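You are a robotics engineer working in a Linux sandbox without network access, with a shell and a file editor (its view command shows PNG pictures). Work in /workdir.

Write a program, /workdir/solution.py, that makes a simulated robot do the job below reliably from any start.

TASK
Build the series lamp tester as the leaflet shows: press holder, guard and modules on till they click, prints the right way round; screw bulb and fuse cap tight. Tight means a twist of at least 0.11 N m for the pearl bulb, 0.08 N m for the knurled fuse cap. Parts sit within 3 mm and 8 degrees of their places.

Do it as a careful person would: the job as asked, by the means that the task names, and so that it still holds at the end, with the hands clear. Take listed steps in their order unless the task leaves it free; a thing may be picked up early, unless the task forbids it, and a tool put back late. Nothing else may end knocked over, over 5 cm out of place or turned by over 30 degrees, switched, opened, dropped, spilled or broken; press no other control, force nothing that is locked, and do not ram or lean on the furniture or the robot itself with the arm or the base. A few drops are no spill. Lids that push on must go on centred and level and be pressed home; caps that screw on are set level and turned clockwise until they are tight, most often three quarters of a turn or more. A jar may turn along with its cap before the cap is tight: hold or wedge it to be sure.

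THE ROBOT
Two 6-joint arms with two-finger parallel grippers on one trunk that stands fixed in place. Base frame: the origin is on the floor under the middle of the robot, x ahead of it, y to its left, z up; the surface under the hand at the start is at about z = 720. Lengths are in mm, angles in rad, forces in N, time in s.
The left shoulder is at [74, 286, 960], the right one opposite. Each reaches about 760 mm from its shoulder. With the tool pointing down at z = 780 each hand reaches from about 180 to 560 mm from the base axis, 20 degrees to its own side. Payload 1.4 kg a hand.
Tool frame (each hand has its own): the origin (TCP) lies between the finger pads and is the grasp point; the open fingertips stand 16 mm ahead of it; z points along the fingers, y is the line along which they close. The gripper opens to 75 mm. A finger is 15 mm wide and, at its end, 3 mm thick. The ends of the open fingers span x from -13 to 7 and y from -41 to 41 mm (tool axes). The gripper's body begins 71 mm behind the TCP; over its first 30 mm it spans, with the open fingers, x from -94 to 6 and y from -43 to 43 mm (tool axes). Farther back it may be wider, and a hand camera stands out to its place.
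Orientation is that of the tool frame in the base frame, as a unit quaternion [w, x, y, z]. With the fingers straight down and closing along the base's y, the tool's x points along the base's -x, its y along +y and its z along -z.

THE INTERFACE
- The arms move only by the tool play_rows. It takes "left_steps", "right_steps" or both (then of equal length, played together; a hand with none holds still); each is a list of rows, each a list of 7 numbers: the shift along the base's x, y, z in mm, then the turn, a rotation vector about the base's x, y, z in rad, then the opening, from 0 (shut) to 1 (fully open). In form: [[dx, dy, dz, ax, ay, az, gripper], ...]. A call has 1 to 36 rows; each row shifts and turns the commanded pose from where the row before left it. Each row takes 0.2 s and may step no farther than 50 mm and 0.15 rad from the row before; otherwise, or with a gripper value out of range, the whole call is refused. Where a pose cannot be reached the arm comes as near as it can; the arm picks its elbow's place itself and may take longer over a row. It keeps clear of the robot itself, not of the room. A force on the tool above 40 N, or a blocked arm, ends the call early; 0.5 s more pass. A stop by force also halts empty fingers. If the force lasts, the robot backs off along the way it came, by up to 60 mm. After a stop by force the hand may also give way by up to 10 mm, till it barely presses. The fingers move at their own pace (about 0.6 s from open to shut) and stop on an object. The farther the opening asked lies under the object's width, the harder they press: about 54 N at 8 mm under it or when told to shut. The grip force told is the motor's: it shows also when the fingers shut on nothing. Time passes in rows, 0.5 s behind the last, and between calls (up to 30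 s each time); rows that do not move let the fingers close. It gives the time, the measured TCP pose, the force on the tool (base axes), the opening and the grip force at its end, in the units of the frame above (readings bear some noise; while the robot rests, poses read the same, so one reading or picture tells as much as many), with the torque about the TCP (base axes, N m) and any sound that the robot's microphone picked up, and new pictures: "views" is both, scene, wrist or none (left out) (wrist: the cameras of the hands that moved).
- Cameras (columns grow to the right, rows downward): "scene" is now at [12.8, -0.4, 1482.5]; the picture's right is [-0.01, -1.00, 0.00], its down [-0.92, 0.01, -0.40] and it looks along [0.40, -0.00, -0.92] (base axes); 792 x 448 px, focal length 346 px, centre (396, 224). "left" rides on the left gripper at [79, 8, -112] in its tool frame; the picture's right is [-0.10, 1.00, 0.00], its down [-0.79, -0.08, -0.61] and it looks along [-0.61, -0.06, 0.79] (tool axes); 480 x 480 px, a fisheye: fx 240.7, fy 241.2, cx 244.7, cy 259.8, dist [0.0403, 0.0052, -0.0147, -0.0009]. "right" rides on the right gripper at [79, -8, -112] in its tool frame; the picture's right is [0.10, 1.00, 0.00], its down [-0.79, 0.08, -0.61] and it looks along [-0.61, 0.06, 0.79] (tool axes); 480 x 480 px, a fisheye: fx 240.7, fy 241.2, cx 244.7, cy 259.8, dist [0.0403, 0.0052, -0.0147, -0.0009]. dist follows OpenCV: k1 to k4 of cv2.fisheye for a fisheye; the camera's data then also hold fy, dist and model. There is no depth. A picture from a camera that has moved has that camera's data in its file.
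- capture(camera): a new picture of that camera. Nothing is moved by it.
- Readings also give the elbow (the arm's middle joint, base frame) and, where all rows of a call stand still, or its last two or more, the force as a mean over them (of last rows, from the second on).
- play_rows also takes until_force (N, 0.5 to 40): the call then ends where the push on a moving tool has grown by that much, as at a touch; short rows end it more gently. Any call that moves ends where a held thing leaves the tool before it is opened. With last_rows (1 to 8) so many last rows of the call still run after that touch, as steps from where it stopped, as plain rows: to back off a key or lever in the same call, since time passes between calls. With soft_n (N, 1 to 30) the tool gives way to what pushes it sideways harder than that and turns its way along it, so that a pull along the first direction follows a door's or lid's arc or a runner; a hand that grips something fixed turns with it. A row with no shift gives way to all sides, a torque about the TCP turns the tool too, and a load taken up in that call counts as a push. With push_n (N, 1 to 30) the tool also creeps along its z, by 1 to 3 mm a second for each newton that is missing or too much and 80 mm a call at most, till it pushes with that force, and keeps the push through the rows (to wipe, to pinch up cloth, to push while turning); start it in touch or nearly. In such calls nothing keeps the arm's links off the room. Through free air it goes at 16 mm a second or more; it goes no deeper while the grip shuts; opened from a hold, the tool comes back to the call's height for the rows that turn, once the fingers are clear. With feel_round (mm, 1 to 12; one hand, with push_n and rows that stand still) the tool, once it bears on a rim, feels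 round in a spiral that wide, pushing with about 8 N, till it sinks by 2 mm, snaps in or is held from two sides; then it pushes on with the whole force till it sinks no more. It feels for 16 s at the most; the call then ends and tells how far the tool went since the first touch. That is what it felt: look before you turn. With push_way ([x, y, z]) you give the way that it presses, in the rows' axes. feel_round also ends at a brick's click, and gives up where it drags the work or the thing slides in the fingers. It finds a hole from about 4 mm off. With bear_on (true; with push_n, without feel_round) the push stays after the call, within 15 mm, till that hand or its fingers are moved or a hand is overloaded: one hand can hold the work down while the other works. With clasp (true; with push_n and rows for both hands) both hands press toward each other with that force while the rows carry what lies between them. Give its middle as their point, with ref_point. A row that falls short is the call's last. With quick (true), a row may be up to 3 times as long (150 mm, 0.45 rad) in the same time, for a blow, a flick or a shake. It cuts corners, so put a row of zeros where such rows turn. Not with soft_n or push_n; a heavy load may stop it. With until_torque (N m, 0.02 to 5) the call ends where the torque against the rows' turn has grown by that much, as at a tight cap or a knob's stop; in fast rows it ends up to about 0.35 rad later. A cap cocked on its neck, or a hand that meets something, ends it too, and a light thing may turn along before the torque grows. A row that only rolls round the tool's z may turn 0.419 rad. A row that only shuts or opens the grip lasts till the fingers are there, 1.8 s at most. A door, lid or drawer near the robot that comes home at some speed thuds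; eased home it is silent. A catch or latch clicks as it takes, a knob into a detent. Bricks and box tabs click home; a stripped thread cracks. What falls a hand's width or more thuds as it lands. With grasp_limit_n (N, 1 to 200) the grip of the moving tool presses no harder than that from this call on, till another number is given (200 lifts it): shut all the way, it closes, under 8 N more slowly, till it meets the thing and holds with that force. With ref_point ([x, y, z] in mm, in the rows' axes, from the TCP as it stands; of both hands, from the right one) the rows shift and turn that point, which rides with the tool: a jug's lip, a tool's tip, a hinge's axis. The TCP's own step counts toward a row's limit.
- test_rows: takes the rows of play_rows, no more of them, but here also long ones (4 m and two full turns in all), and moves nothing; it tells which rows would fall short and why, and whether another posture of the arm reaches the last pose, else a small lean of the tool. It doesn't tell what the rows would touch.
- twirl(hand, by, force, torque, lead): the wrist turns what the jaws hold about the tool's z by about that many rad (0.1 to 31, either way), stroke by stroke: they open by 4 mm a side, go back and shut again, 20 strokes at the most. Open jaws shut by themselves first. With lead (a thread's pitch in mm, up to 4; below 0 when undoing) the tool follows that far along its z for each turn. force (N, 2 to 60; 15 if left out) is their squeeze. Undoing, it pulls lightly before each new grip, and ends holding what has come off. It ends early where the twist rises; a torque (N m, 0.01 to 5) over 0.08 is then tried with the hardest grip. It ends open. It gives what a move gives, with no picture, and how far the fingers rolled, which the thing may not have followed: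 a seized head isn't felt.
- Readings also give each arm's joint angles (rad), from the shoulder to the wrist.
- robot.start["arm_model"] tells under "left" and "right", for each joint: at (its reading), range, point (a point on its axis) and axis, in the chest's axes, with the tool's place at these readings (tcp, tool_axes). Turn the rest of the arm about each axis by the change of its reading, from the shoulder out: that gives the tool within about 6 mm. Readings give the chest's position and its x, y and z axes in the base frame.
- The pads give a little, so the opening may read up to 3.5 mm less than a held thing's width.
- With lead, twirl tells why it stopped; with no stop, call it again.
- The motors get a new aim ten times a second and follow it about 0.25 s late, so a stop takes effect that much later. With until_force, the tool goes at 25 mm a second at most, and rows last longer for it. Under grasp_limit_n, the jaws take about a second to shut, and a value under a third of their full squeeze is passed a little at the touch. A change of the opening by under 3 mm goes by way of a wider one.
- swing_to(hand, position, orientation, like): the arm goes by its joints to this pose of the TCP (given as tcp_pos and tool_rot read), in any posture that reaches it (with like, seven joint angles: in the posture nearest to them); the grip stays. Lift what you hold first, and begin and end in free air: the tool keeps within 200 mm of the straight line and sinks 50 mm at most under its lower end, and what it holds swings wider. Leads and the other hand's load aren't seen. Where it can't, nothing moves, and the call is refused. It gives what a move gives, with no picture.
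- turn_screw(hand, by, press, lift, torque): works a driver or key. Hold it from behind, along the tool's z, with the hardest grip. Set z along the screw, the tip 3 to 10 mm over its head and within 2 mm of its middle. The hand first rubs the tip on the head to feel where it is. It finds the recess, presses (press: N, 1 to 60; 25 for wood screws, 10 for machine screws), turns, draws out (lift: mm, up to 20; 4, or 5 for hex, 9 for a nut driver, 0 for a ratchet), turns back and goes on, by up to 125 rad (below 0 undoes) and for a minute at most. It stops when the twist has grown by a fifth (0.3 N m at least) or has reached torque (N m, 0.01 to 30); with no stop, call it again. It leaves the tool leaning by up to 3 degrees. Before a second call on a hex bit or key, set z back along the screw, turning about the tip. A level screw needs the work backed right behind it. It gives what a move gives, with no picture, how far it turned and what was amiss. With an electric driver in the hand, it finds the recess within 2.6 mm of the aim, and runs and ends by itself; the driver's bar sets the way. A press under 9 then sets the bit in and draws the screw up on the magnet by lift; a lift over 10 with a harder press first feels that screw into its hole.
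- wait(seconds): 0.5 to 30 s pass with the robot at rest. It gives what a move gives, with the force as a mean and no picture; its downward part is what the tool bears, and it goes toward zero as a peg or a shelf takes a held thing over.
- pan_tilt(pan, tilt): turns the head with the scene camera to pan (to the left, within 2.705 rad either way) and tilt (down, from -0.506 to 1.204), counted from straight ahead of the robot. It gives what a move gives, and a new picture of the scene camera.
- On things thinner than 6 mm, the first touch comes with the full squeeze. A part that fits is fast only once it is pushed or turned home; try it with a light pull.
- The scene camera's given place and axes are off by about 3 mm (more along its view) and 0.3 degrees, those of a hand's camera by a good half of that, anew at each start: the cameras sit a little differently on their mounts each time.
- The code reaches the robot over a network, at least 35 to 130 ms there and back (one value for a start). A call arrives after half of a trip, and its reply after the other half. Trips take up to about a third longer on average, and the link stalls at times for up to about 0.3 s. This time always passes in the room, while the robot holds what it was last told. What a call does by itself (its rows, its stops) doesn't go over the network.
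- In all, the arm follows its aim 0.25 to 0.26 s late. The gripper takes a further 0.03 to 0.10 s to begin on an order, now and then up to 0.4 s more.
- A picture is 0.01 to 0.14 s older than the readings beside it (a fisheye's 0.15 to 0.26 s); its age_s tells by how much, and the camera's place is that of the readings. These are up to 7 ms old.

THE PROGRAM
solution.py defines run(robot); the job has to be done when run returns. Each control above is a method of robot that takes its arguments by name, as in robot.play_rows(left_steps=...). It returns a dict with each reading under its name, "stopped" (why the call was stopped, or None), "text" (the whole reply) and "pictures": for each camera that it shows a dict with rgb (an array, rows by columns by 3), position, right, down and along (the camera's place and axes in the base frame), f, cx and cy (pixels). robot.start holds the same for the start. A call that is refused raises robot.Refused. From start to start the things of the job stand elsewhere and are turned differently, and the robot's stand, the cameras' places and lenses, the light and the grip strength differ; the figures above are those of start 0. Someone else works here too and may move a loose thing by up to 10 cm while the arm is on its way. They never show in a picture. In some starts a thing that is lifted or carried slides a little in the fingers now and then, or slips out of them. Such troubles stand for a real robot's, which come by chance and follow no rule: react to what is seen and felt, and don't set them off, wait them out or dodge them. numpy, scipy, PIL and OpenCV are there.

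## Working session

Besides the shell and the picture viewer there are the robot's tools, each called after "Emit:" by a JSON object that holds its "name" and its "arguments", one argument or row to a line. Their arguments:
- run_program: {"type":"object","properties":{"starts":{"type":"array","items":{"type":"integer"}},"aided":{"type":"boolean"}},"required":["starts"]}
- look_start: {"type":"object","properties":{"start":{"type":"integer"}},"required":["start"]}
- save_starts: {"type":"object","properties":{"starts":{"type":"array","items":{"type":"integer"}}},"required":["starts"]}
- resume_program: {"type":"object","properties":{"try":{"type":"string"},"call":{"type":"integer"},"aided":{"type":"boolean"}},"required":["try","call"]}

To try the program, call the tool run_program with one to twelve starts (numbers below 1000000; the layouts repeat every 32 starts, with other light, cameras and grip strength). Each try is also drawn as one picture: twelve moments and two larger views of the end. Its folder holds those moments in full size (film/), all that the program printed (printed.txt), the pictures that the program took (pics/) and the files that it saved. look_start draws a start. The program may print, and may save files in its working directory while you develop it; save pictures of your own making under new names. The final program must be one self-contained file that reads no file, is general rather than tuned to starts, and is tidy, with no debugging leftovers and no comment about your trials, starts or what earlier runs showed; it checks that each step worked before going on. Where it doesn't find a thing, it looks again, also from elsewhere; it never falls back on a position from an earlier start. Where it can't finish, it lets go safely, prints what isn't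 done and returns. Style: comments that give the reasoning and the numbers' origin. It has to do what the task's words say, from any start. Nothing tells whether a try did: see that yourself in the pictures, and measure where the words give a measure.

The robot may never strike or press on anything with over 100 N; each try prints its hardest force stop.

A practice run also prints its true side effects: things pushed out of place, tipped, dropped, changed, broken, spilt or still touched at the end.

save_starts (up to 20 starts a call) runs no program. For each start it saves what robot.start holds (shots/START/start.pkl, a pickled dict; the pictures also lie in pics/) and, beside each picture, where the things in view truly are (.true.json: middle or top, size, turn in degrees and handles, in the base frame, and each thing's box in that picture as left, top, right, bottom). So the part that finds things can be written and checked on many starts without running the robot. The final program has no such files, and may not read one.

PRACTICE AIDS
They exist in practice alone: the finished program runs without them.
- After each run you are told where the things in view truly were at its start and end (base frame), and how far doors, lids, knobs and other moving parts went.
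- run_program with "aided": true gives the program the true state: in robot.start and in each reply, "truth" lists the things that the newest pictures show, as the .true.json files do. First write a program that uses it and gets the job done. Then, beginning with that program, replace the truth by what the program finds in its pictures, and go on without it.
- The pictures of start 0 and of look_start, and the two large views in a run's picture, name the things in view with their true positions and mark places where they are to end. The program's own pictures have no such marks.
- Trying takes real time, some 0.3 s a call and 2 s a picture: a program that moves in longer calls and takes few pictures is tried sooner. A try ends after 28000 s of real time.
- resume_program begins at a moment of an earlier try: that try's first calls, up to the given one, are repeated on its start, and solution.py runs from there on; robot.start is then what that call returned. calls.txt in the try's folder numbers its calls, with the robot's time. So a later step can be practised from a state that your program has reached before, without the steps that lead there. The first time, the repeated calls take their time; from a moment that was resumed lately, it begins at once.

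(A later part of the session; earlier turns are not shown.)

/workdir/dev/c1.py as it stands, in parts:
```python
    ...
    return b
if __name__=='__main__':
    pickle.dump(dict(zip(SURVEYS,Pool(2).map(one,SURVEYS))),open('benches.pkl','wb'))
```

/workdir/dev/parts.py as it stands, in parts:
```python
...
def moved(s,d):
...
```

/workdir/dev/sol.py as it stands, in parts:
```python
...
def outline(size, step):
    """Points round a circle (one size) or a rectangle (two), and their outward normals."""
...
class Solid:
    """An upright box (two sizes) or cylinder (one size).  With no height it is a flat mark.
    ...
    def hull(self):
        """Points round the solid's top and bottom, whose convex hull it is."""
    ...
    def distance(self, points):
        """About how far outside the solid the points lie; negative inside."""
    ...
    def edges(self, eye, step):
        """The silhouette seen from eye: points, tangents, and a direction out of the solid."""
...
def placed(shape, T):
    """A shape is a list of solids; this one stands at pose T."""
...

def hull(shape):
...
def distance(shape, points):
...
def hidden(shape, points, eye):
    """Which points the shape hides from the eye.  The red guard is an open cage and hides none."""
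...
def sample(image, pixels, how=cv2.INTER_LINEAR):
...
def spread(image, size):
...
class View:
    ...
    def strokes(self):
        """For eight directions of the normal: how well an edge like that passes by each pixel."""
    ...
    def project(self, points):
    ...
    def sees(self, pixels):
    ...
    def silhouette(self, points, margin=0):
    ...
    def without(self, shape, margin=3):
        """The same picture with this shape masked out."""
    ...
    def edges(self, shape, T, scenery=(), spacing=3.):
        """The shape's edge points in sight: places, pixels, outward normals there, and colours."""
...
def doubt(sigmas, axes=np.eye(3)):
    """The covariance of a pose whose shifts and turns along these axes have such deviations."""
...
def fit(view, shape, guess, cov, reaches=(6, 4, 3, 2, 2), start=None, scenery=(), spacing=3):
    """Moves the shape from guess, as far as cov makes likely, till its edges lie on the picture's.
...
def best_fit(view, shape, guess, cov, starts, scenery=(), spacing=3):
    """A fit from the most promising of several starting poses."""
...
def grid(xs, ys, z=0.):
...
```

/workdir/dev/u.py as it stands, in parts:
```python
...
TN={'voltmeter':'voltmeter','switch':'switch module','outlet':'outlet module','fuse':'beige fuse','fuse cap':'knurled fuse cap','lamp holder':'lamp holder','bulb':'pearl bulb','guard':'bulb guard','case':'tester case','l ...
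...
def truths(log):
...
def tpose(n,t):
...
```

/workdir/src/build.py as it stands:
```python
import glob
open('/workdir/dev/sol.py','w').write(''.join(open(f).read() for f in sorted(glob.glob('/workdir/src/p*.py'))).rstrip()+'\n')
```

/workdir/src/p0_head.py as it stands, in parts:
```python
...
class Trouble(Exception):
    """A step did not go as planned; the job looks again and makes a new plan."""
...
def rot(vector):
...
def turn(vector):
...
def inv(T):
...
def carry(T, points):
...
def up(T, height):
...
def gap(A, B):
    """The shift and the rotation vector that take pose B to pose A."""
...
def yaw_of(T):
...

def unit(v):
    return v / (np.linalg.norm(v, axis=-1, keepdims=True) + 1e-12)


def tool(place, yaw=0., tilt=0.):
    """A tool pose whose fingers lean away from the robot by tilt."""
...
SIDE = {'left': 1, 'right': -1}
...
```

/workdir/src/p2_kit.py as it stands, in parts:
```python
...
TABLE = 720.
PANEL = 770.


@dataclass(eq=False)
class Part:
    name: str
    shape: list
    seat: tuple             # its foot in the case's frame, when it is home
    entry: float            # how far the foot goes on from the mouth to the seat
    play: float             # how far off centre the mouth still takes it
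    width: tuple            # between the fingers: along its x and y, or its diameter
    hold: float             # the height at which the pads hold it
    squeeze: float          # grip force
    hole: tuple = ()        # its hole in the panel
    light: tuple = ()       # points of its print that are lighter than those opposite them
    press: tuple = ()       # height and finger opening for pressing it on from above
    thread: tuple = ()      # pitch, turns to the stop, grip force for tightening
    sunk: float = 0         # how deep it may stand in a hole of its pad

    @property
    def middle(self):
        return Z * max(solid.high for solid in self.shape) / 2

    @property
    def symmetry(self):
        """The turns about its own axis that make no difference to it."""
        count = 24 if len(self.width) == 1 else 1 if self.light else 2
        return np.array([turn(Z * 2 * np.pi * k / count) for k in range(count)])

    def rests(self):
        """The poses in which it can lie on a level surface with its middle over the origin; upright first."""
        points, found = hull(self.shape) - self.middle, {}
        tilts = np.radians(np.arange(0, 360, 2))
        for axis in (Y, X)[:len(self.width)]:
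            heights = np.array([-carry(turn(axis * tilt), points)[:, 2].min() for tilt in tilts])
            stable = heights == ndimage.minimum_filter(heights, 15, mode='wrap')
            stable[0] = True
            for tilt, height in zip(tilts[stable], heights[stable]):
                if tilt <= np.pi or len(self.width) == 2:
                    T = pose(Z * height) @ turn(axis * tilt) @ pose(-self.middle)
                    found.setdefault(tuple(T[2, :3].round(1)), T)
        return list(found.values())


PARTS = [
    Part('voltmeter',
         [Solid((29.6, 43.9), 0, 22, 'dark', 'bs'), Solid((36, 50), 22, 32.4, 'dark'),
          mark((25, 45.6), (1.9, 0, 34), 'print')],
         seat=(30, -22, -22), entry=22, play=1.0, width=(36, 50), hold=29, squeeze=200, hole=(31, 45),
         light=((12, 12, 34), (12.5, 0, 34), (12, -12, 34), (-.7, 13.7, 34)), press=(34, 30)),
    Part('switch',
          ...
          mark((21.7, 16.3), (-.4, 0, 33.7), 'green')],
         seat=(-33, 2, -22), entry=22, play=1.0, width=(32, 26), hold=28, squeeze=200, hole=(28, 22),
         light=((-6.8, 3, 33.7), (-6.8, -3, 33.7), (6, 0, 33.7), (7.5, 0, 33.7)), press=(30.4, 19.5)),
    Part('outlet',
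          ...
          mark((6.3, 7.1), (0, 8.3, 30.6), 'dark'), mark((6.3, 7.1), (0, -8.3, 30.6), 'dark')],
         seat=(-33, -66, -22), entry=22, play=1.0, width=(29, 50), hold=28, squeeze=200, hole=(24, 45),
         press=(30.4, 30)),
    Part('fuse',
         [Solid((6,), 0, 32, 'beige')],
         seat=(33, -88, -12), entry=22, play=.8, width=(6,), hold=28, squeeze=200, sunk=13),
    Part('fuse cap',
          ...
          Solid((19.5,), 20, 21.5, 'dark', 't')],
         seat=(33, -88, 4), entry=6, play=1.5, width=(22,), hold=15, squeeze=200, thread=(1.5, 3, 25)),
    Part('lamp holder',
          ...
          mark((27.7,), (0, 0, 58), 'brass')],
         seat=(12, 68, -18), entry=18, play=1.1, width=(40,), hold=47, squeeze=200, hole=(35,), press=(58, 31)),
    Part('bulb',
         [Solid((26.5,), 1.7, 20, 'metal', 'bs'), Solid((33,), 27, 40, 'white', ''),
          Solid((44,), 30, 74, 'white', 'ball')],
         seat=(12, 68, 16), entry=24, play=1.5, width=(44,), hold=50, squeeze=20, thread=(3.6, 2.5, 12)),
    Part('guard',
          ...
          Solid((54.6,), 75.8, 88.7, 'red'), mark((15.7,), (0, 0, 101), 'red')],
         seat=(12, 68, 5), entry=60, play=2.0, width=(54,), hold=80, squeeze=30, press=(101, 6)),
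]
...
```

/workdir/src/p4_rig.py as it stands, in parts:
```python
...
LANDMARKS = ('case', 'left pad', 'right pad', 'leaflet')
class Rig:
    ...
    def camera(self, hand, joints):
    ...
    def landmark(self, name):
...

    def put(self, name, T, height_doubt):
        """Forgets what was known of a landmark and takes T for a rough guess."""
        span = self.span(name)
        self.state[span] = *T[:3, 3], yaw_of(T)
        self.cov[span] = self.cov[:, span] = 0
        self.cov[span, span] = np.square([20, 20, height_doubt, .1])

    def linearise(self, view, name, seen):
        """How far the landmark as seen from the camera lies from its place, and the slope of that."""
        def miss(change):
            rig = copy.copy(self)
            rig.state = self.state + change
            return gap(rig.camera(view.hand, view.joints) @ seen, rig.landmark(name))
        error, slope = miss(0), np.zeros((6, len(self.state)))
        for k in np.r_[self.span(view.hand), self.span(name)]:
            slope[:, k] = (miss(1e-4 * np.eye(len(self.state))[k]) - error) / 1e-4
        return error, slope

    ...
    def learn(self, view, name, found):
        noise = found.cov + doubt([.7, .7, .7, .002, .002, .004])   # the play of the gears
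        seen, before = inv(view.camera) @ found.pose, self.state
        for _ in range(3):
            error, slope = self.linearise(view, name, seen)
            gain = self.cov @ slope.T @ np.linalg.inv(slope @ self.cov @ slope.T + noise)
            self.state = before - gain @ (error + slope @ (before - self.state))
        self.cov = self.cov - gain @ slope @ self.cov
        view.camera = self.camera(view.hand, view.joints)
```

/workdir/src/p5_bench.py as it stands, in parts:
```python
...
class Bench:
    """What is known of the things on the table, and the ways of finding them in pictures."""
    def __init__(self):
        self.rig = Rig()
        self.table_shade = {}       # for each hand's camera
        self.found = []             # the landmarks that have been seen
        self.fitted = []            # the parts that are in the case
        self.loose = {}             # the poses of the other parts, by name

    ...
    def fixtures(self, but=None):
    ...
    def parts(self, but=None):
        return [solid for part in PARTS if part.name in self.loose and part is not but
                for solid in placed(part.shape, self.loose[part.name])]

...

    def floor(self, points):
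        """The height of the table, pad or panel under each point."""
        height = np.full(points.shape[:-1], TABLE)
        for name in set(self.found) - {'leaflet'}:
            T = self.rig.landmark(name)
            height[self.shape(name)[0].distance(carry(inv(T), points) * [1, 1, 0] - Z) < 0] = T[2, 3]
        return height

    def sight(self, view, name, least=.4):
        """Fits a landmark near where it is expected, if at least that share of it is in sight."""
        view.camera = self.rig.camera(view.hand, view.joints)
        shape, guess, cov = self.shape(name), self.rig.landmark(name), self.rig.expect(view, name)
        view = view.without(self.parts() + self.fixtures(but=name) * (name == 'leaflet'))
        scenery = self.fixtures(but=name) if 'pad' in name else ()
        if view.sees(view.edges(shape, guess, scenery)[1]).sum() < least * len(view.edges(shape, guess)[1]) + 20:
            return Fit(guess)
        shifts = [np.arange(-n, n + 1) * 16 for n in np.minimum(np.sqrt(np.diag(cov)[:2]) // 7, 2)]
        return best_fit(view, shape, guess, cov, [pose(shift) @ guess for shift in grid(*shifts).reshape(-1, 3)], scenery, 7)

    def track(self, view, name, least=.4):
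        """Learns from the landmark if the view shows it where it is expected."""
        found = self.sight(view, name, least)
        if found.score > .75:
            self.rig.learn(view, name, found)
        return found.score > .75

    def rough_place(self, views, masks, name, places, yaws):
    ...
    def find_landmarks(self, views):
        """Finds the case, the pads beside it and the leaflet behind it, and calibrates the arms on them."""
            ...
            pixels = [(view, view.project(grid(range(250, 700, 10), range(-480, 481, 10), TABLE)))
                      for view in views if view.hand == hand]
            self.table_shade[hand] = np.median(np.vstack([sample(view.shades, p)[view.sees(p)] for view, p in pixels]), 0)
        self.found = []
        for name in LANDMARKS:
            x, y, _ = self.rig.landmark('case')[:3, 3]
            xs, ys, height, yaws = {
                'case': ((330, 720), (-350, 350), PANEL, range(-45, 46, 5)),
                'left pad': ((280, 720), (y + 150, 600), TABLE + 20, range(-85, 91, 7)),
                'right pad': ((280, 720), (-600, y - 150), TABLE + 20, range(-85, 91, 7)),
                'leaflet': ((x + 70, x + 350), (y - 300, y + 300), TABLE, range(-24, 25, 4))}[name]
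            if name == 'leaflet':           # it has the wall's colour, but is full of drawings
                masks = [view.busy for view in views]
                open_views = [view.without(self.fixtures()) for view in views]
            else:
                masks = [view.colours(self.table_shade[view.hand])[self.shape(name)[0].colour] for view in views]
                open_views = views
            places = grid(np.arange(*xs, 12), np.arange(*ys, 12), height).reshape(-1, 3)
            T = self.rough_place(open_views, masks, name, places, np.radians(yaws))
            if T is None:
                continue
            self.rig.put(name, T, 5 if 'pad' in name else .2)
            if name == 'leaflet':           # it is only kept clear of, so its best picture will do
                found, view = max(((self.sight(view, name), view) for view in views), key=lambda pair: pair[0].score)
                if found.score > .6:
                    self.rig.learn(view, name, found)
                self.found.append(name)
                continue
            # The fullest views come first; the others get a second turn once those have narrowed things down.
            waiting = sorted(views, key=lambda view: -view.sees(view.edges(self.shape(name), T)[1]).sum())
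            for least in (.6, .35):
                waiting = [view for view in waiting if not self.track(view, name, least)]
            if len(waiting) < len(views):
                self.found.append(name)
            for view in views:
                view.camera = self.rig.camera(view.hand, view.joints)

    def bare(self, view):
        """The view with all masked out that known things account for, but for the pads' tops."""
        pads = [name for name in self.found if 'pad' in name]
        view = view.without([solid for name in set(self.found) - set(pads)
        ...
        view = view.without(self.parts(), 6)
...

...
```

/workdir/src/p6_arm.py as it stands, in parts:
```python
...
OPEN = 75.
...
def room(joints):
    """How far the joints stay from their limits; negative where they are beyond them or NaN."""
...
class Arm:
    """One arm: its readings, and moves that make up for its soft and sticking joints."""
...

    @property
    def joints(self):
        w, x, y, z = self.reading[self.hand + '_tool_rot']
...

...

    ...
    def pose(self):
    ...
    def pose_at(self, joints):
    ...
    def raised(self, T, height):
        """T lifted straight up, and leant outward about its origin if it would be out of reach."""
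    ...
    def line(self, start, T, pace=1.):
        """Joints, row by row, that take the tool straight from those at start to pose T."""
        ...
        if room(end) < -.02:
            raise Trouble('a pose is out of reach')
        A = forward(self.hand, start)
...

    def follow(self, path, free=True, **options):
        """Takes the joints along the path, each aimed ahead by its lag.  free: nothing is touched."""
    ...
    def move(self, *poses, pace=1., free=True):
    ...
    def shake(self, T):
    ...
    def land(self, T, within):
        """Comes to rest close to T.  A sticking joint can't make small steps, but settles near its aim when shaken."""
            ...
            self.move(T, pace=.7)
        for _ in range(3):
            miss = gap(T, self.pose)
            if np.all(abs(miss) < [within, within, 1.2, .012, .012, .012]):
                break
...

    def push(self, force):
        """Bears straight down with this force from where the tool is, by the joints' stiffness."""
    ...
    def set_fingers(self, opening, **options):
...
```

```bash
cd /workdir && python3 - <<'EOF'
import re
s=open('src/p2_kit.py').read()
a=s.index('@dataclass(eq=False)'); b=s.index('    @property\n    def middle')
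s=s[:a]+'''@dataclass(eq=False)
class Part:
    name: str
    shape: list
    seat: tuple             # its foot in the case's frame, when it is home
    mouth: float            # how high over the seat its foot stays if it misses the way in
    play: float             # how far off centre the mouth still takes it
    holds: tuple            # for each place to hold it: how low the fingertips may go from above, how high
    #                         from below, and its width there (along its x and y, or the diameter)
    squeeze: float = 200    # grip force; 200 is all there is
    hole: tuple = ()        # its hole in the panel
    light: tuple = ()       # points of its print that are lighter than those opposite them
    press: tuple = ()       # where fingertips may press it on: the height, and by how much they open less than its width
    thread: tuple = ()      # pitch, turns to the stop, twist to stop at, grip force that slips at about twice that
    sunk: float = 0         # how deep it stands in a hole of its pad
    over: float = 0         # how far it must come straight down to its mouth

    @property
    def round(self):
        return len(self.shape[0].size) == 1

'''+s[b:]
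s=s.replace("count = 24 if len(self.width) == 1 else","count = 24 if self.round else").replace("(Y, X)[:len(self.width)]","(Y,) if self.round else (Y, X)").replace("or len(self.width) == 2:","or not self.round:")
s=s.replace("seat=(30, -22, -22), entry=22, play=1.0, width=(36, 50), hold=29, squeeze=200, hole=(31, 45),","seat=(30, -22, -22), mouth=22, play=1.0, holds=((23.5, 31, (36, 50)),), hole=(31, 45),").replace("press=(34, 30)","press=(33, 10)")
s=s.replace("seat=(-33, 2, -22), entry=22, play=1.0, width=(32, 26), hold=28, squeeze=200, hole=(28, 22),","seat=(-33, 2, -22), mouth=22, play=1.0, holds=((23.5, 30, (32, 26)),), hole=(28, 22),").replace("press=(30.4, 19.5)","press=(30.4, 6)")
s=s.replace("""seat=(-33, -66, -22), entry=22, play=1.0, width=(29, 50), hold=28, squeeze=200, hole=(24, 45),
         press=(30.4, 30)),""","seat=(-33, -66, -22), mouth=22, play=1.0, holds=((23.5, 29, (29, 50)),), hole=(24, 45), press=(30.4, 10)),")
s=s.replace("entry=22, play=.8, width=(6,), hold=28, squeeze=200, sunk=13","mouth=22, play=.8, holds=((23, 30, (6,)),), sunk=13")
s=s.replace("entry=6, play=1.5, width=(22,), hold=15, squeeze=200, thread=(1.5, 3, 25)","mouth=16, play=1.3, holds=((8, 19, (22,)),), thread=(1.6, 3, .13, 28)")
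s=s.replace("entry=18, play=1.1, width=(40,), hold=47, squeeze=200, hole=(35,), press=(58, 31)),","mouth=18, play=1.1, holds=((39, 52, (40,)), (14, 28, (57.6,))), hole=(35,),\n         press=(58, 9)),")
s=s.replace("entry=24, play=1.5, width=(44,), hold=50, squeeze=20, thread=(3.6, 2.5, 12)","mouth=24, play=1.3, holds=((42, 62, (44,)),), squeeze=20, thread=(3.6, 2.5, .17, 14)")
s=s.replace("entry=60, play=2.0, width=(54,), hold=80, squeeze=30, press=(101, 6)","mouth=8, play=1.2, holds=((73, 52, (54,)),), squeeze=35, press=(101, 46), over=78")
s=s.replace("Solid((26.5,), 1.7, 20, 'metal', 'bs'), Solid((33,)","Solid((26.5,), 1.7, 20, 'metal', 'bs'), Solid((10,), 0, 1.7, 'metal', ''), Solid((33,)")
s=s.replace("PANEL = 770.\n","PANEL = 770.\nPAD_TOP = {'left pad': 744., 'right pad': 736.}\n")
open('src/p2_kit.py','w').write(s)

s=open('src/p4_rig.py').read()
s=s.replace("def put(self, name, T, height_doubt):","def put(self, name, T):").replace("np.square([20, 20, height_doubt, .1])","np.square([20, 20, .3, .1])")
s=s.replace('''        noise = found.cov + doubt([.7, .7, .7, .002, .002, .004])   # the play of the gears
''','''        # The gears have play; a pad's bevelled edges are less sure still.
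        noise = found.cov + doubt([.7, .7, .7, .002, .002, .004]) * (1 if name == 'case' else 5)
''')
s=s.replace('''    def linearise(''','''    def age(self, hand):
        """Allows for change since the last picture: the arm sags by its posture, and the loose case creeps."""
        for span, sigmas in ((self.span(hand)[:6], .001), (self.span('case'), [.4, .4, 0, .002])):
            self.cov[span, span] += np.square(sigmas)

    def linearise(''')
open('src/p4_rig.py','w').write(s)

s=open('src/p5_bench.py').read()
s=s.replace("TABLE + 20, range(-85, 91, 7)),\n                'right","PAD_TOP['left pad'], range(-85, 91, 7)),\n                'right").replace("TABLE + 20, range(-85, 91, 7))","PAD_TOP['right pad'], range(-85, 91, 7))")
s=s.replace("self.rig.put(name, T, 5 if 'pad' in name else .2)","self.rig.put(name, T)")
s=s.replace('''        """Learns from the landmark if the view shows it where it is expected."""
        found = self.sight(view, name, least)
        if found.score > .75:
            self.rig.learn(view, name, found)
        return found.score > .75
''','''        """Learns from the landmark if the view shows it where it is expected.  Returns its pose in that view, or None."""
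        found = self.sight(view, name, least)
        if found.score < .75:
            return None
        seen = inv(view.camera) @ found.pose
        self.rig.learn(view, name, found)
        return view.camera @ seen
''').replace("if not self.track(view, name, least)]","if self.track(view, name, least) is None]")
s=s.replace("view = view.without(self.parts() + self.fixtures(but=name) * (name == 'leaflet'))","view = view.without(self.parts() + (self.fixtures(but=name) if name == 'leaflet' else []))")
s=s.replace('''    def floor(self''','''    def over_seat(self, part):
        """How high the part stands over its seat; infinite if it is elsewhere."""
        offset = gap(self.loose[part], self.seat(part))[:3] if part in self.loose else np.full(3, np.inf)
        return offset[2] if np.hypot(*offset[:2]) < 5 else np.inf

    def entered(self, part):
        return self.over_seat(part) < part.mouth - 3

    def floor(self''')
s=s.replace("self.loose = {}             # the poses of the other parts, by name","self.loose = {}             # the poses of those that stand or lie about\n        self.let_down = []          # (part, place) where a close look did not find it")
s=s.replace('''        return [solid for part in PARTS if part.name in self.loose and part is not but
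                for solid in placed(part.shape, self.loose[part.name])]''','''        return [solid for part, T in self.loose.items() if part is not but for solid in placed(part.shape, T)]''')
a=s.index('    def bare(self')
s=s[:a]+'''    def bare(self, view, tumbled):
        """The view with all masked out that known things account for, but for the tops that a part may be on."""
        view = view.without(self.parts(), 6)
        for name in self.found:
            shape = placed(self.shape(name), self.rig.landmark(name))
            keep = np.zeros_like(view.free, bool)
            if 'pad' in name or (name == 'case' and tumbled):
                keep = view.silhouette(carry(shape[0].frame, outline(tuple(np.subtract(shape[0].size, 14)), 10)[0]))
            view.free = view.free * (keep | ~view.silhouette(hull(shape[:2]), 7))
        return view

    def spots(self, views, colours, colour):
        """Places 30 mm apart at which all views show something unknown of this colour."""
        points = grid(np.arange(210, 750, 3), np.arange(-570, 570, 3))
        points[..., 2] = self.floor(points)
        seen = filled = 0
        for view, masks in zip(views, colours):
            pixels = view.project(points + 6 * Z)
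            clear = view.sees(pixels) & (np.linalg.norm(points - view.camera[:3, 3], axis=-1) < 480)
            seen += clear
            filled += clear * sample(spread(view.busy * masks[colour], 5), pixels, cv2.INTER_NEAREST)
        active = filled > .7 * seen
        tiles, counts = np.unique(np.c_[np.argwhere(active) // 10, points[active][:, 2]], axis=0, return_counts=True)
        return [np.r_[points[int(i) * 10, int(j) * 10, :2] + 13.5, z] for i, j, z in tiles[counts > 2]]

    def match(self, views, colours, part, T, scenery):
        """Slides the part's edges about pose T.  Returns the best share of them that finds edges and colours, and where."""
        shifts = grid(*[np.arange(-21, 22, 3)] * 2)
        middle, total, weight = carry(T, part.middle), 0, 0
        for view, masks in zip(views, colours):
            _, pixels, normals, names = view.edges(part.shape, T, scenery)
            width = view.free.shape[1]
            slide = (view.project(middle + shifts) - view.project(middle)).round().astype(int)[..., None, :] @ [1, width]
            on, inside = (slide + p.round().astype(int) @ [1, width] for p in (pixels, pixels - 1.5 * normals))
            way = np.round(np.arctan2(normals[:, 1], normals[:, 0]) * 8 / np.pi).astype(int) % 8
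            free = view.free.take(on, mode='clip')
            hits = view.strokes.take(on + way * view.free.size, mode='clip') * free
            for name in set(names):
                hits[..., names == name] *= masks[name].take(inside[..., names == name], mode='clip')
            total += hits.sum(-1) / (len(pixels) + 1)
            weight += free.sum(-1) / (len(pixels) + 1)
        merit = total / (weight + .25)
        best = np.unravel_index(merit.argmax(), merit.shape)
        return merit[best], pose(shifts[best]) @ T

    def search(self, views, part, tumbled=False, near=Z, reach=np.inf):
        """Looks for the part within reach of a place.  Returns how sure the best find is (0 to 1), and its pose."""
        self.loose.pop(part, None)
        colours = {view: view.colours(self.table_shade[view.hand]) for view in views}
        rough = []
        for spot in self.spots([self.bare(view, tumbled) for view in views], colours.values(), part.shape[0].colour):
            if np.linalg.norm((spot - near)[:2]) > reach:
                continue
            scenery = [solid for solid in self.fixtures() + self.parts() if solid.distance(spot) < 80]
            nearest = [view for view in views if view.sees(view.project(spot + 15 * Z))
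                       and not hidden(scenery, spot + 15 * Z, view.camera[:3, 3])]
            nearest = sorted(nearest, key=lambda view: np.linalg.norm(view.camera[:3, 3] - spot))[:3]
            rests = part.rests() if tumbled else [] if part.sunk else part.rests()[:1]
            if part.sunk and TABLE + 5 < spot[2] < PANEL - 5:
                rests = rests + [pose(-Z * part.sunk)]
            for rest in rests if nearest else ():
                for yaw in np.radians(np.arange(0, 360 / (len(part.symmetry) if abs(rest[2, 2]) > .99 else 1), 15)):
                    T = pose(spot) @ turn(Z * yaw) @ rest
                    rough.append(self.match(nearest, [colours[view] for view in nearest], part, T, scenery) + (nearest, scenery))
        finds, tried = [(0, None)], []
        for merit, T, nearest, scenery in sorted(rough, key=lambda entry: -entry[0]):
            if len(tried) == 8:
                break
            if distance(scenery, carry(T, part.middle)) < -1 or any(np.all(abs(gap(T, other)) < [8, 8, 8, .4, .4, .4]) for other in tried):
                continue
            tried.append(T)
            cov = doubt([4, 4, 4, .15, .15, .15] if tumbled else [4, 4, 2, .01, .01, .15])      # a fallen part may lean on something
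            fits = [fit(view, part.shape, T, cov, (5, 4, 3, 2), scenery=scenery, spacing=2) for view in nearest]
            sure = merit * sum(found.score * found.count for found in fits) / (sum(found.count for found in fits) + 10)
            sure *= .6 ** sum(other is part and np.linalg.norm(place - T[:3, 3]) < 15 for other, place in self.let_down)
            finds.append((sure, max(fits, key=lambda found: found.score * found.count).pose))
        return max(finds, key=lambda find: find[0])

    def contrast(self, view, part, T):
        """By how much the part's print at pose T is lighter where it should be than opposite there."""
        pixels = view.project(carry(T, np.array(part.light) * np.array([[[1, 1, 1]], [[-1, -1, 1]]])))
        light, dark = sample(view.shades, pixels)[..., 0]
        return np.mean((light - dark) * view.sees(pixels).all(0))

    def turn_right(self, view, part, T):
        """The upright part's pose, turned half round if its print says so."""
        poses = [fit(view, part.shape, T @ turn(Z * yaw), doubt([2, 2, 2, .01, .01, .05]), (3, 2, 2)).pose for yaw in (0, np.pi)]
        return max(poses, key=lambda T: self.contrast(view, part, T))


'''
open('src/p5_bench.py','w').write(s)
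s=open('src/p0_head.py').read()
s=s.replace('''def unit(v):''','''def upright(T):
    return T[2, 2] > .98


def unit(v):''')
open('src/p0_head.py','w').write(s)
s=open('src/p6_arm.py').read()
s=s.replace('''        for _ in range(3):
            miss = gap(T, self.pose)
''','''        foot = self.held if self.part else pose()
        for _ in range(3):
            miss = gap(T @ foot, self.pose @ foot)
''')
open('src/p6_arm.py','w').write(s)
EOF
cat > src/p7_plan.py <<'EOF'
# ---------------------------------------------------------------------------------- planning

PAD_MIDDLE = np.array([1.5, 0, 10.5])       # 5.5 mm from a finger's end and from both its edges
SPARE = 14.                                 # by how much the fingers open wider than a part
REGRIP = 3.                                 # the cost of setting a part down and taking it anew


def gripper_points():
    """Points on the shut gripper, in the tool's frame; the fourth column is -1 or 1 on a finger.

    The fingers, the camera and the wrist's motor were measured in the other hand's pictures.
    """
    points = [(x, side * y, z, side) for side in (-1, 1)
              for z, back in ((16, -4), (9, -10), (2, -16), (-9, -25), (-21, -35), (-40, -55), (-57, -90))
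              for x in np.linspace(back, 7, int((7 - back) / (9 - z / 4)) + 2) for y in (0, 3 + (16 - z) * .31)]
    points += [(x, y, z, 0) for x in (-94, -60, -27, 8) for y in (-43, -14, 14, 43) for z in (-71, -101)]
    points += [(x, y, z, 0) for x in (50, 77, 99) for y in (-19, 19) for z in (-111, -133)]
    points += [(x - 44, y, z, 0) for x, y, _ in outline((192,), 40)[0] for z in (-145, -210)]
    return np.array(points)


GRIPPER = gripper_points()
# Away from the fingertips the gripper's shape and place are less sure, so it keeps up to 8 mm more off.
MARGIN = np.clip((9 - GRIPPER[:, 2]) / 8, 0, 8)


def gripper(T, opening):
    """The gripper's points for an array of tool poses and openings."""
    points = GRIPPER[:, :3] + np.multiply.outer(np.asarray(opening) / 2, np.outer(GRIPPER[:, 3], Y))
    return points @ T[..., :3, :3].swapaxes(-1, -2) + T[..., None, :3, 3]


def clearance(obstacles, points, margin=0):
    """For each set of points: how far it stays from the obstacles and the table."""
    low, high = points.min((0, 1)) - 25, points.max((0, 1)) + 25
    near = [solid for solid in obstacles if np.all(solid.hull().min(0) < high) and np.all(solid.hull().max(0) > low)]
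    return (np.minimum(distance(near, points), points[..., 2] - TABLE) - margin).min(-1)


@lru_cache(None)
def grips(part):
    """The ways to hold a part: tool poses in its frame, its widths there, and their costs.

    The fingers always close across the part's axis, on two flats or on a diameter.
    """
    found = []
    for rank, (low, high, widths) in enumerate(part.holds):
        for quarter, pitch, back in itertools.product(range(max(1, 4 // len(part.symmetry))), np.arange(-30, 30) * np.pi / 30, (0, 5)):
            corner = 5.5 * (abs(np.cos(pitch)) + abs(np.sin(pitch)))
            height = low + corner if abs(pitch) < np.pi / 2 else high - corner
            # Holding it 5 mm short keeps the fingertips off the table when a thin part lies there.
            grip = turn(Z * quarter * np.pi / 2) @ tool((-back * np.sign(pitch), 0, height), 0, pitch) @ pose(-PAD_MIDDLE)
            width = widths[-1 + quarter % 2]
            if distance(part.shape, gripper(grip, width + 1.5)).min() > 0:
                found.append((grip, width, rank + back / 5))
    return [np.array(column) for column in zip(*found)]


class Planner:
    """Chooses hands, grips, places for a change of grip, and ways through the air."""

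    def __init__(self, bench, arms):
        self.bench, self.arms = bench, arms

    def costs(self, arm, part, T, tools, widths, seated=False, least=0):
        """What it costs to hold the part at pose T, for each of its symmetric turns and each tool pose in its frame."""
        tools = T @ part.symmetry[:, None] @ tools
        rise = part.mouth + part.over + 8 if seated else part.sunk + 10
        slack = np.minimum(room(arm.solve(tools)), room(arm.solve(up(tools, rise))))
        tilt, slope = np.arccos(np.clip(-tools[..., 2, 2], -1, 1)), tools[..., 2, 1]
        # An upright tool sees and feels best, which counts most at the seat; a stretched arm is slow and unsure.
        cost = (2.5 if seated else 1) * tilt ** 2 + 5 * slope ** 2 + (np.maximum(0, .3 - slack) / .2) ** 2
        possible = (slack > .03 + least / 100) & (tilt < 1.15) & (abs(slope) < .4)
        cost[~possible] = np.inf
        if possible.any():
            opening = np.minimum(np.broadcast_to(widths, cost.shape)[possible] + SPARE, OPEN)
            clear = clearance(self.bench.fixtures() + self.bench.parts(but=part), gripper(tools[possible], opening), MARGIN)
            cost[possible] += np.where(clear > least, (np.maximum(0, 1.5 - clear) / 2) ** 2, np.inf)
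        return cost

    def grip_costs(self, part, T, seated=False):
        """The costs for each arm, symmetric turn and grip."""
        tools, widths, own = grips(part)
        return np.array([self.costs(arm, part, T, tools, widths, seated) + own / 2 for arm in self.arms])

    def stops(self, part, tumbled):
        """Poses on free places of the table, in easy reach, at which the part could be set down."""
        places = grid(range(280, 521, 20), range(-460, 461, 20), TABLE).reshape(-1, 3)
        places = places[distance(self.bench.fixtures() + self.bench.parts(but=part), places + 8 * Z) > 60]
        spots = {tuple(min(places, key=lambda place: np.hypot(place[0] - 340, place[1] - y))) for y in (-300, -120, 0, 120, 300)}
        return [pose(spot) @ turn(Z * yaw) @ rest for spot in sorted(spots) for rest in part.rests()[:None if tumbled else 1]
                for yaw in np.radians(np.arange(0, 360 / (len(part.symmetry) if abs(rest[2, 2]) > .99 else 1), 30))]

    def prospects(self, part, tumbled):
        """The stops, the cost of getting the part home from each, and the same for each arm and grip
        by way of a stop and straight.  A print can be read only on an upright part, so one that has
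        a print goes straight home only from there.
        """
        stops = self.stops(part, tumbled)
        at_stops = np.array([self.grip_costs(part, T).min(1) for T in stops])
        straight = self.grip_costs(part, self.bench.seat(part), seated=True).min(1)
        ready = np.array([upright(T) or not part.light for T in stops])[:, None, None]
        by_stop = np.full_like(straight, np.inf)
        for _ in range(4):
            from_stops = REGRIP + (at_stops + np.minimum(by_stop, np.where(ready, straight, np.inf))).min((1, 2))
            by_stop = (at_stops + from_stops[:, None, None]).min(0)
        return stops, from_stops, by_stop, straight

    def pick(self, part):
        """The arm, the tool's pose in the part's frame, and the part's width, for picking it up."""
        T = self.bench.loose[part]
        _, _, onward, straight = self.prospects(part, not upright(T))
        if upright(T) or not part.light:
            onward = np.minimum(onward, straight)
        total = self.grip_costs(part, T) + onward[:, None]
        if np.isinf(total.min()):
            raise Trouble(f'no grip gets the {part.name} home from where it is')
        arm, spin, grip = np.unravel_index(total.argmin(), total.shape)
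        return self.arms[arm], part.symmetry[spin] @ grips(part)[0][grip], grips(part)[1][grip]

    def destination(self, arm, tumbled):
        """Where the held part goes next: its pose, and whether that is its seat."""
        part, grip = arm.part, inv(arm.held)[None]
        stops, onward, _, _ = self.prospects(part, tumbled)
        options = [(T, False, cost) for T, cost in zip(stops, onward) if np.isfinite(cost)]
        options += [(self.bench.seat(part), True, 0)] * (not (tumbled and part.light))
        # The true grip is a little off the planned one; fingertips that touch down early do no harm.
        total = np.array([self.costs(arm, part, T, grip, arm.gripped, seated, -3)[:, 0] + cost for T, seated, cost in options])
        if not np.isfinite(total).any():
            raise Trouble(f'the {part.name} cannot be set down with this grip')
        option, spin = np.unravel_index(total.argmin(), total.shape)
        return options[option][0] @ part.symmetry[spin], options[option][1]

    def stroke(self, part, longest):
        """The arm, grip, width and falling angles of the best stroke on a seated part, of so many 15 degree steps at most."""
        costs = self.grip_costs(part, self.bench.seat(part), seated=True)
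        options = []
        for steps in range(min(2, longest), longest + 1):
            worst = np.max([np.roll(costs, k, 1) for k in range(steps + 1)], 0) + 10 / (steps + 1)  # short ones need more regrips
            options.append((worst.min(), steps, np.unravel_index(worst.argmin(), worst.shape)))
        cost, steps, (arm, spin, grip) = min(options)
        if np.isinf(cost):
            raise Trouble(f'no hand can work on the {part.name} in its seat')
        angles = (spin - np.arange(3 * steps + 1) / 3) * 2 * np.pi / len(part.symmetry)
        return self.arms[arm], grips(part)[0][grip], grips(part)[1][grip], angles

    def route(self, arm, goal):
        """Poses that lead up, across and down to the goal, as low as leaves 20 mm of room on the way across."""
        start, step = arm.pose, gap(goal, arm.pose)
        if np.hypot(*step[:2]) < 20 and np.linalg.norm(step[3:]) < .15:
            return [goal]
        obstacles = self.bench.fixtures() + self.bench.parts(but=arm.part)
        load = carry(arm.held, hull(arm.part.shape)) if arm.part else np.zeros((0, 3))
        options = []
        for height in np.arange(min(start[2, 3], goal[2, 3]), 1030, 15):
            ends = [arm.raised(T, height - T[2, 3]) if height > T[2, 3] else T for T in (start, goal)]
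            if room(arm.solve(np.array(ends))).min() < -.02:
                continue
            way = np.array([ends[0]] + [arm.pose_at(joints) for joints in arm.line(arm.solve(ends[0]), ends[1], .6)])
            points = np.concatenate([gripper(way, max(arm.width, arm.opening)), [carry(T, load) for T in way]], 1)
            clear = clearance(obstacles, points).min()
            options.append((min(clear, 20) - height / 100, ends))
            if clear >= 20:
                break
        if not options:
            raise Trouble('a pose is out of reach')
        return max(options, key=lambda option: option[0])[1] + [goal]


EOF
cat > src/p8_job.py <<'EOF'
# ----------------------------------------------------------------------------------- the job

# For the left hand (x, y, yaw, tilt): between them these views cover its half of the table twice.
OUTLOOKS = ((370, 390, .4, 0), (550, 350, 0, .3), (520, 120, -.3, .3), (370, 90, 0, 0))
CLOSE_LOOK = 55     # this far over a grip, the fingertips are 20 mm or more over any part
SURE = .3


class Job:
    def __init__(self, robot):
        self.bench = Bench()
        self.arms = [Arm(robot, hand, self.bench.rig) for hand in SIDE]
        self.planner = Planner(self.bench, self.arms)
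        self.out = list(self.arms)          # the arms that are not parked
        self.surveys = 0
        self.tumbled = False                # whether the held part was not upright when it was taken

    def park(self, but=None):
        for arm in [arm for arm in self.out if arm is not but]:
            arm.move(*self.planner.route(arm, tool((300, 400 * SIDE[arm.hand], 960))))
            self.out.remove(arm)

    def travel(self, arm, goal):
        self.park(but=arm)
        self.out = [arm]
        arm.move(*self.planner.route(arm, goal))

    def look(self, arm):
        """A picture, with the held part masked out, and the case's pose in it if that shows."""
        self.bench.rig.age(arm.hand)
        view = arm.look()
        masked = view.without(placed(arm.part.shape, arm.pose @ arm.held), 6) if arm.part else view
        case = self.bench.track(masked, 'case', .15)
        view.camera = masked.camera
        return view, case

    def survey(self, wanted):
        """Finds everything anew.  From the second time on, the wanted part may have tumbled."""
        bench, views = self.bench, []
        shift = rot(Z * 2.4 * self.surveys) @ X * 25 * (self.surveys > 0)       # other views each time
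        for arm in self.arms:
            side = SIDE[arm.hand]
            for x, y, yaw, tilt in OUTLOOKS:
                self.travel(arm, arm.raised(tool(shift + (x, y * side, 930), yaw * side, tilt), 50 if arm.part else 0))
                bench.rig.age(arm.hand)
                view = arm.look()
                views.append(view.without(placed(arm.part.shape, arm.pose @ arm.held), 6) if arm.part else view)
        self.park()
        self.surveys += 1
        in_seat, in_hand = bench.entered(wanted), any(arm.part for arm in self.arms)
        bench.loose = {wanted: bench.loose[wanted]} if in_seat else {}
        bench.find_landmarks(views)
        if 'case' not in bench.found:
            raise Trouble('the case is not to be seen')
        if in_seat:
            bench.loose[wanted] = up(bench.seat(wanted), 2)
        # Big parts come first, so that their edges are not taken for small ones.
        for part in sorted(PARTS, key=lambda part: -np.ptp(hull(part.shape), axis=0).prod()):
            if part not in bench.fitted and not (part is wanted and (in_seat or in_hand)):
                sure, T = bench.search(views, part)
                if sure < SURE and part is wanted and self.surveys > 1:
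                    sure, T = bench.search(views, part, tumbled=True)
                if sure > SURE / 2:
                    bench.loose[part] = T

    def approach(self, part):
        """Brings a hand over the part and finds it there, or within the 10 cm by which it may have been moved."""
        bench = self.bench
        if part not in bench.loose:
            raise Trouble(f'the {part.name} is not to be seen')
        arm, grip, width = self.planner.pick(part)
        for _ in range(5):
            expected, looker = bench.loose[part], arm
            arm.opening = OPEN
            self.travel(arm, arm.raised(expected @ grip, CLOSE_LOOK))
            view, _ = self.look(arm)
            place = carry(expected, part.middle)
            tumbled = not upright(expected) or bool(part.sunk and place[2] > bench.floor(place) + part.sunk)
            for reach in (40, 140):
                sure, T = bench.search([view], part, tumbled, place, reach)
                if sure > SURE:
                    break
            else:
                bench.let_down.append((part, expected[:3, 3]))
                raise Trouble(f'the {part.name} is not where it was')
            bench.loose[part] = bench.turn_right(view, part, T) if part.light and upright(T) else T
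            arm, grip, width = self.planner.pick(part)
            if arm is looker and np.linalg.norm(carry(T, part.middle) - place) < 25:
                return arm, grip, width
        raise Trouble(f'the {part.name} cannot be pinned down')

    def fetch(self, part):
        bench = self.bench
        arm, grip, width = self.approach(part)
        T = bench.loose[part]
        arm.opening = width + SPARE
        self.travel(arm, arm.raised(T @ grip, CLOSE_LOOK))
        arm.move(up(T @ grip, 10), T @ grip, pace=.5, free=False)
        view = arm.look()
        found = fit(view, part.shape, T, doubt([2, 2, 1.5, .01, .01, .03]), scenery=bench.fixtures(), spacing=2)
        if found.score < .5:
            raise Trouble(f'the {part.name} is not between the fingers')
        arm.land(found.pose @ grip, 1.8)
        held = inv(arm.pose) @ found.pose
        arm.set_fingers(0, grasp_limit_n=part.squeeze)
        if not -4.5 < arm.width - width < 2:                # the pads give by up to 3.5 mm
            arm.set_fingers(width + SPARE)
            raise Trouble(f'the fingers did not close on the {part.name}')
        arm.part, arm.held, arm.gripped = part, held, arm.width
        self.tumbled = not upright(T)
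        del bench.loose[part]
        arm.move(up(arm.pose, part.sunk + 10), pace=.4)

    def inspect(self, arm, view):
        """Measures how the held part sits in the fingers.

        A picture tells little along its line of sight, so there the old figure stands unless the part has clearly slid.
        """
        guess, shape, scenery = arm.pose @ arm.held, arm.part.shape, self.bench.fixtures()
        sight = unit(guess[:3, 3] - view.camera[:3, 3])
        cov = doubt([2, 2, 2, .015, .015, .015])
        cov[:3, :3] -= np.outer(sight, sight) * (2 ** 2 - .3 ** 2)
        found = fit(view, shape, guess, cov, (5, 3, 2, 2), scenery=scenery, spacing=2)
        if found.score < .8:
            cov = doubt([5, 2, 5, .02, .15, .02], arm.pose[:3, :3])
            slid = best_fit(view, shape, guess, cov, [up(guess, -drop) for drop in (0, 5, 10)], scenery)
            found = slid if slid.score > found.score + .1 else found
        if found.score < .4:
            raise Trouble(f'the {arm.part.name} does not show in the fingers')
        arm.held = inv(arm.pose) @ found.pose
        return sight

    def let_go(self, arm, T):
        """Leaves the held part at pose T and lifts the hand off it."""
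        part = arm.part
        arm.push(0)
        arm.set_fingers(arm.gripped + SPARE)
        self.bench.loose[part] = T
        arm.move(up(arm.pose, 8), arm.raised(arm.pose, CLOSE_LOOK), pace=.6)

    def set_down(self, arm, T):
        self.travel(arm, arm.raised(T @ inv(arm.held), 25))
        self.inspect(arm, self.look(arm)[0])
        goal = T @ inv(arm.held)
        arm.move(up(goal, 8), up(goal, -4), pace=.3, free=False)    # the soft arm makes a newton of those 4 mm
        self.let_go(arm, T)

    def insert(self, arm, T):
        """Puts the held part into its mouth.  It hovers 3 mm over that till a picture shows it in line, then goes down."""
        bench, part = self.bench, arm.part
        in_case = inv(bench.rig.landmark('case')) @ T
        hover, stuck = part.mouth + part.over + 3, False
        self.travel(arm, arm.raised(T @ inv(arm.held), hover + 22))
        for attempt in range(24):
            view, case = self.look(arm)
            if case is None:
                raise Trouble('the case is not where it was')
            sight, seat = self.inspect(arm, view), case @ in_case
            offset = gap(arm.pose @ arm.held, seat)
            if stuck and abs(offset[2] - part.mouth) < 4:
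                # It stands on the rim, and that tells how far along the line of sight it is.
                arm.held = inv(arm.pose) @ pose(sight * (part.mouth - offset[2]) / sight[2]) @ arm.pose @ arm.held
            goal = seat @ inv(arm.held)
            if stuck:
                arm.move(up(arm.pose, 4), pace=.5, free=False)
                hover, stuck = min(hover, max(offset[2], part.mouth) + 3), False
            elif abs(offset[2] - hover) < 3 and np.all(abs(offset[:2]) < part.play + attempt / 40):
                self.go_in(arm, goal)
                stuck = not arm.clicked and gap(arm.pose, goal)[2] > part.mouth - 4
                if not stuck:
                    return goal
                continue
            arm.land(up(goal, hover), .6 * part.play)
        arm.move(up(arm.pose, 10), free=False)
        raise Trouble(f'the {part.name} does not go into its mouth')

    def go_in(self, arm, goal):
        """Aims 11 mm under the mouth, which makes some 3 N if the part stands on the rim; then it is shaken."""
        part = arm.part
        arm.clicked = False
        arm.move(*[up(goal, part.mouth + 3)] * (gap(arm.pose, goal)[2] > part.mouth + 10), up(goal, part.mouth - 11), pace=.3, free=False)
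        if not arm.clicked and gap(arm.pose, goal)[2] > part.mouth - 4:
            arm.shake(up(goal, part.mouth - 11))

    def press_home(self, arm):
        """The catches take some 12 N.  At 35 N the robot would stop by itself."""
        for force in (8, 14, 20):
            if not arm.clicked:
                arm.push(force)
        return arm.clicked

    def deliver(self, arm):
        part = arm.part
        T, seated = self.planner.destination(arm, self.tumbled)
        if not seated:
            return self.set_down(arm, T)
        goal = self.insert(arm, T)
        start = part.thread[0] * part.thread[1] if part.thread else 0
        if not arm.clicked:
            arm.move(up(goal, start - 3), pace=.3, free=False)
        if part.press and self.press_home(arm):
            self.fast = part
        self.let_go(arm, up(self.bench.seat(part), start))
        self.check(arm, part)

    def check(self, arm, part):
        """Measures how deep the part sits in its mouth.  If it is home and fast, it counts as fitted."""
        bench = self.bench
        view, case = self.look(arm)
        if case is None:
            raise Trouble('the case is not where it was')
        seat = case @ pose(part.seat)
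        found = best_fit(view, part.shape, seat, doubt([.4, .4, 8, .004, .004, .01]),
                         [up(seat, height) for height in np.arange(0, part.mouth + 1, 4)], bench.fixtures())
        del bench.loose[part]
        if found.score < .5:
            raise Trouble(f'the {part.name} is not in its mouth')
        height = gap(found.pose, seat)[2]
        if height < 1.5 and (self.fast is part or not (part.press or part.thread)):
            bench.fitted.append(part)
        else:
            bench.loose[part] = up(bench.seat(part), height)

    def press(self, part):
        """Presses a part that is in its mouth home, with the fingertips on its rim."""
        arm, grip, width, angles = self.planner.stroke(part, 0)
        grip = up(turn(Z * angles[0]) @ grip, part.press[0] - part.holds[0][0])
        arm.opening = width - part.press[1]
        self.travel(arm, arm.raised(self.bench.loose[part] @ grip, 30))
        self.check(arm, part)
        if self.bench.entered(part):
            goal = self.bench.loose[part] @ grip
            arm.land(up(goal, 4), .8)
            arm.clicked = False
            arm.move(up(goal, -4), pace=.3, free=False)
            self.press_home(arm)
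            self.fast = part                # clicked, or so firmly pressed that it must have done so before
            arm.push(0)
            arm.move(arm.raised(arm.pose, 40), pace=.6)
            self.check(arm, part)

    def screw(self, part):
        """Turns the part clockwise about the upright, stroke by stroke, till a fresh grip meets the twist at once."""
        bench = self.bench
        pitch, turns, twist, squeeze = part.thread
        arm, grip, width, angles = self.planner.stroke(part, 7)
        arm.opening = width + SPARE
        self.travel(arm, arm.raised(bench.loose[part] @ turn(Z * angles[0]) @ grip, CLOSE_LOOK))
        self.check(arm, part)
        if not bench.entered(part):
            return
        seat, height = bench.seat(part), bench.over_seat(part)

        def arc(angles, height):
            return arm.solve(np.array([up(seat, height) @ turn(Z * angle) @ grip for angle in angles]))
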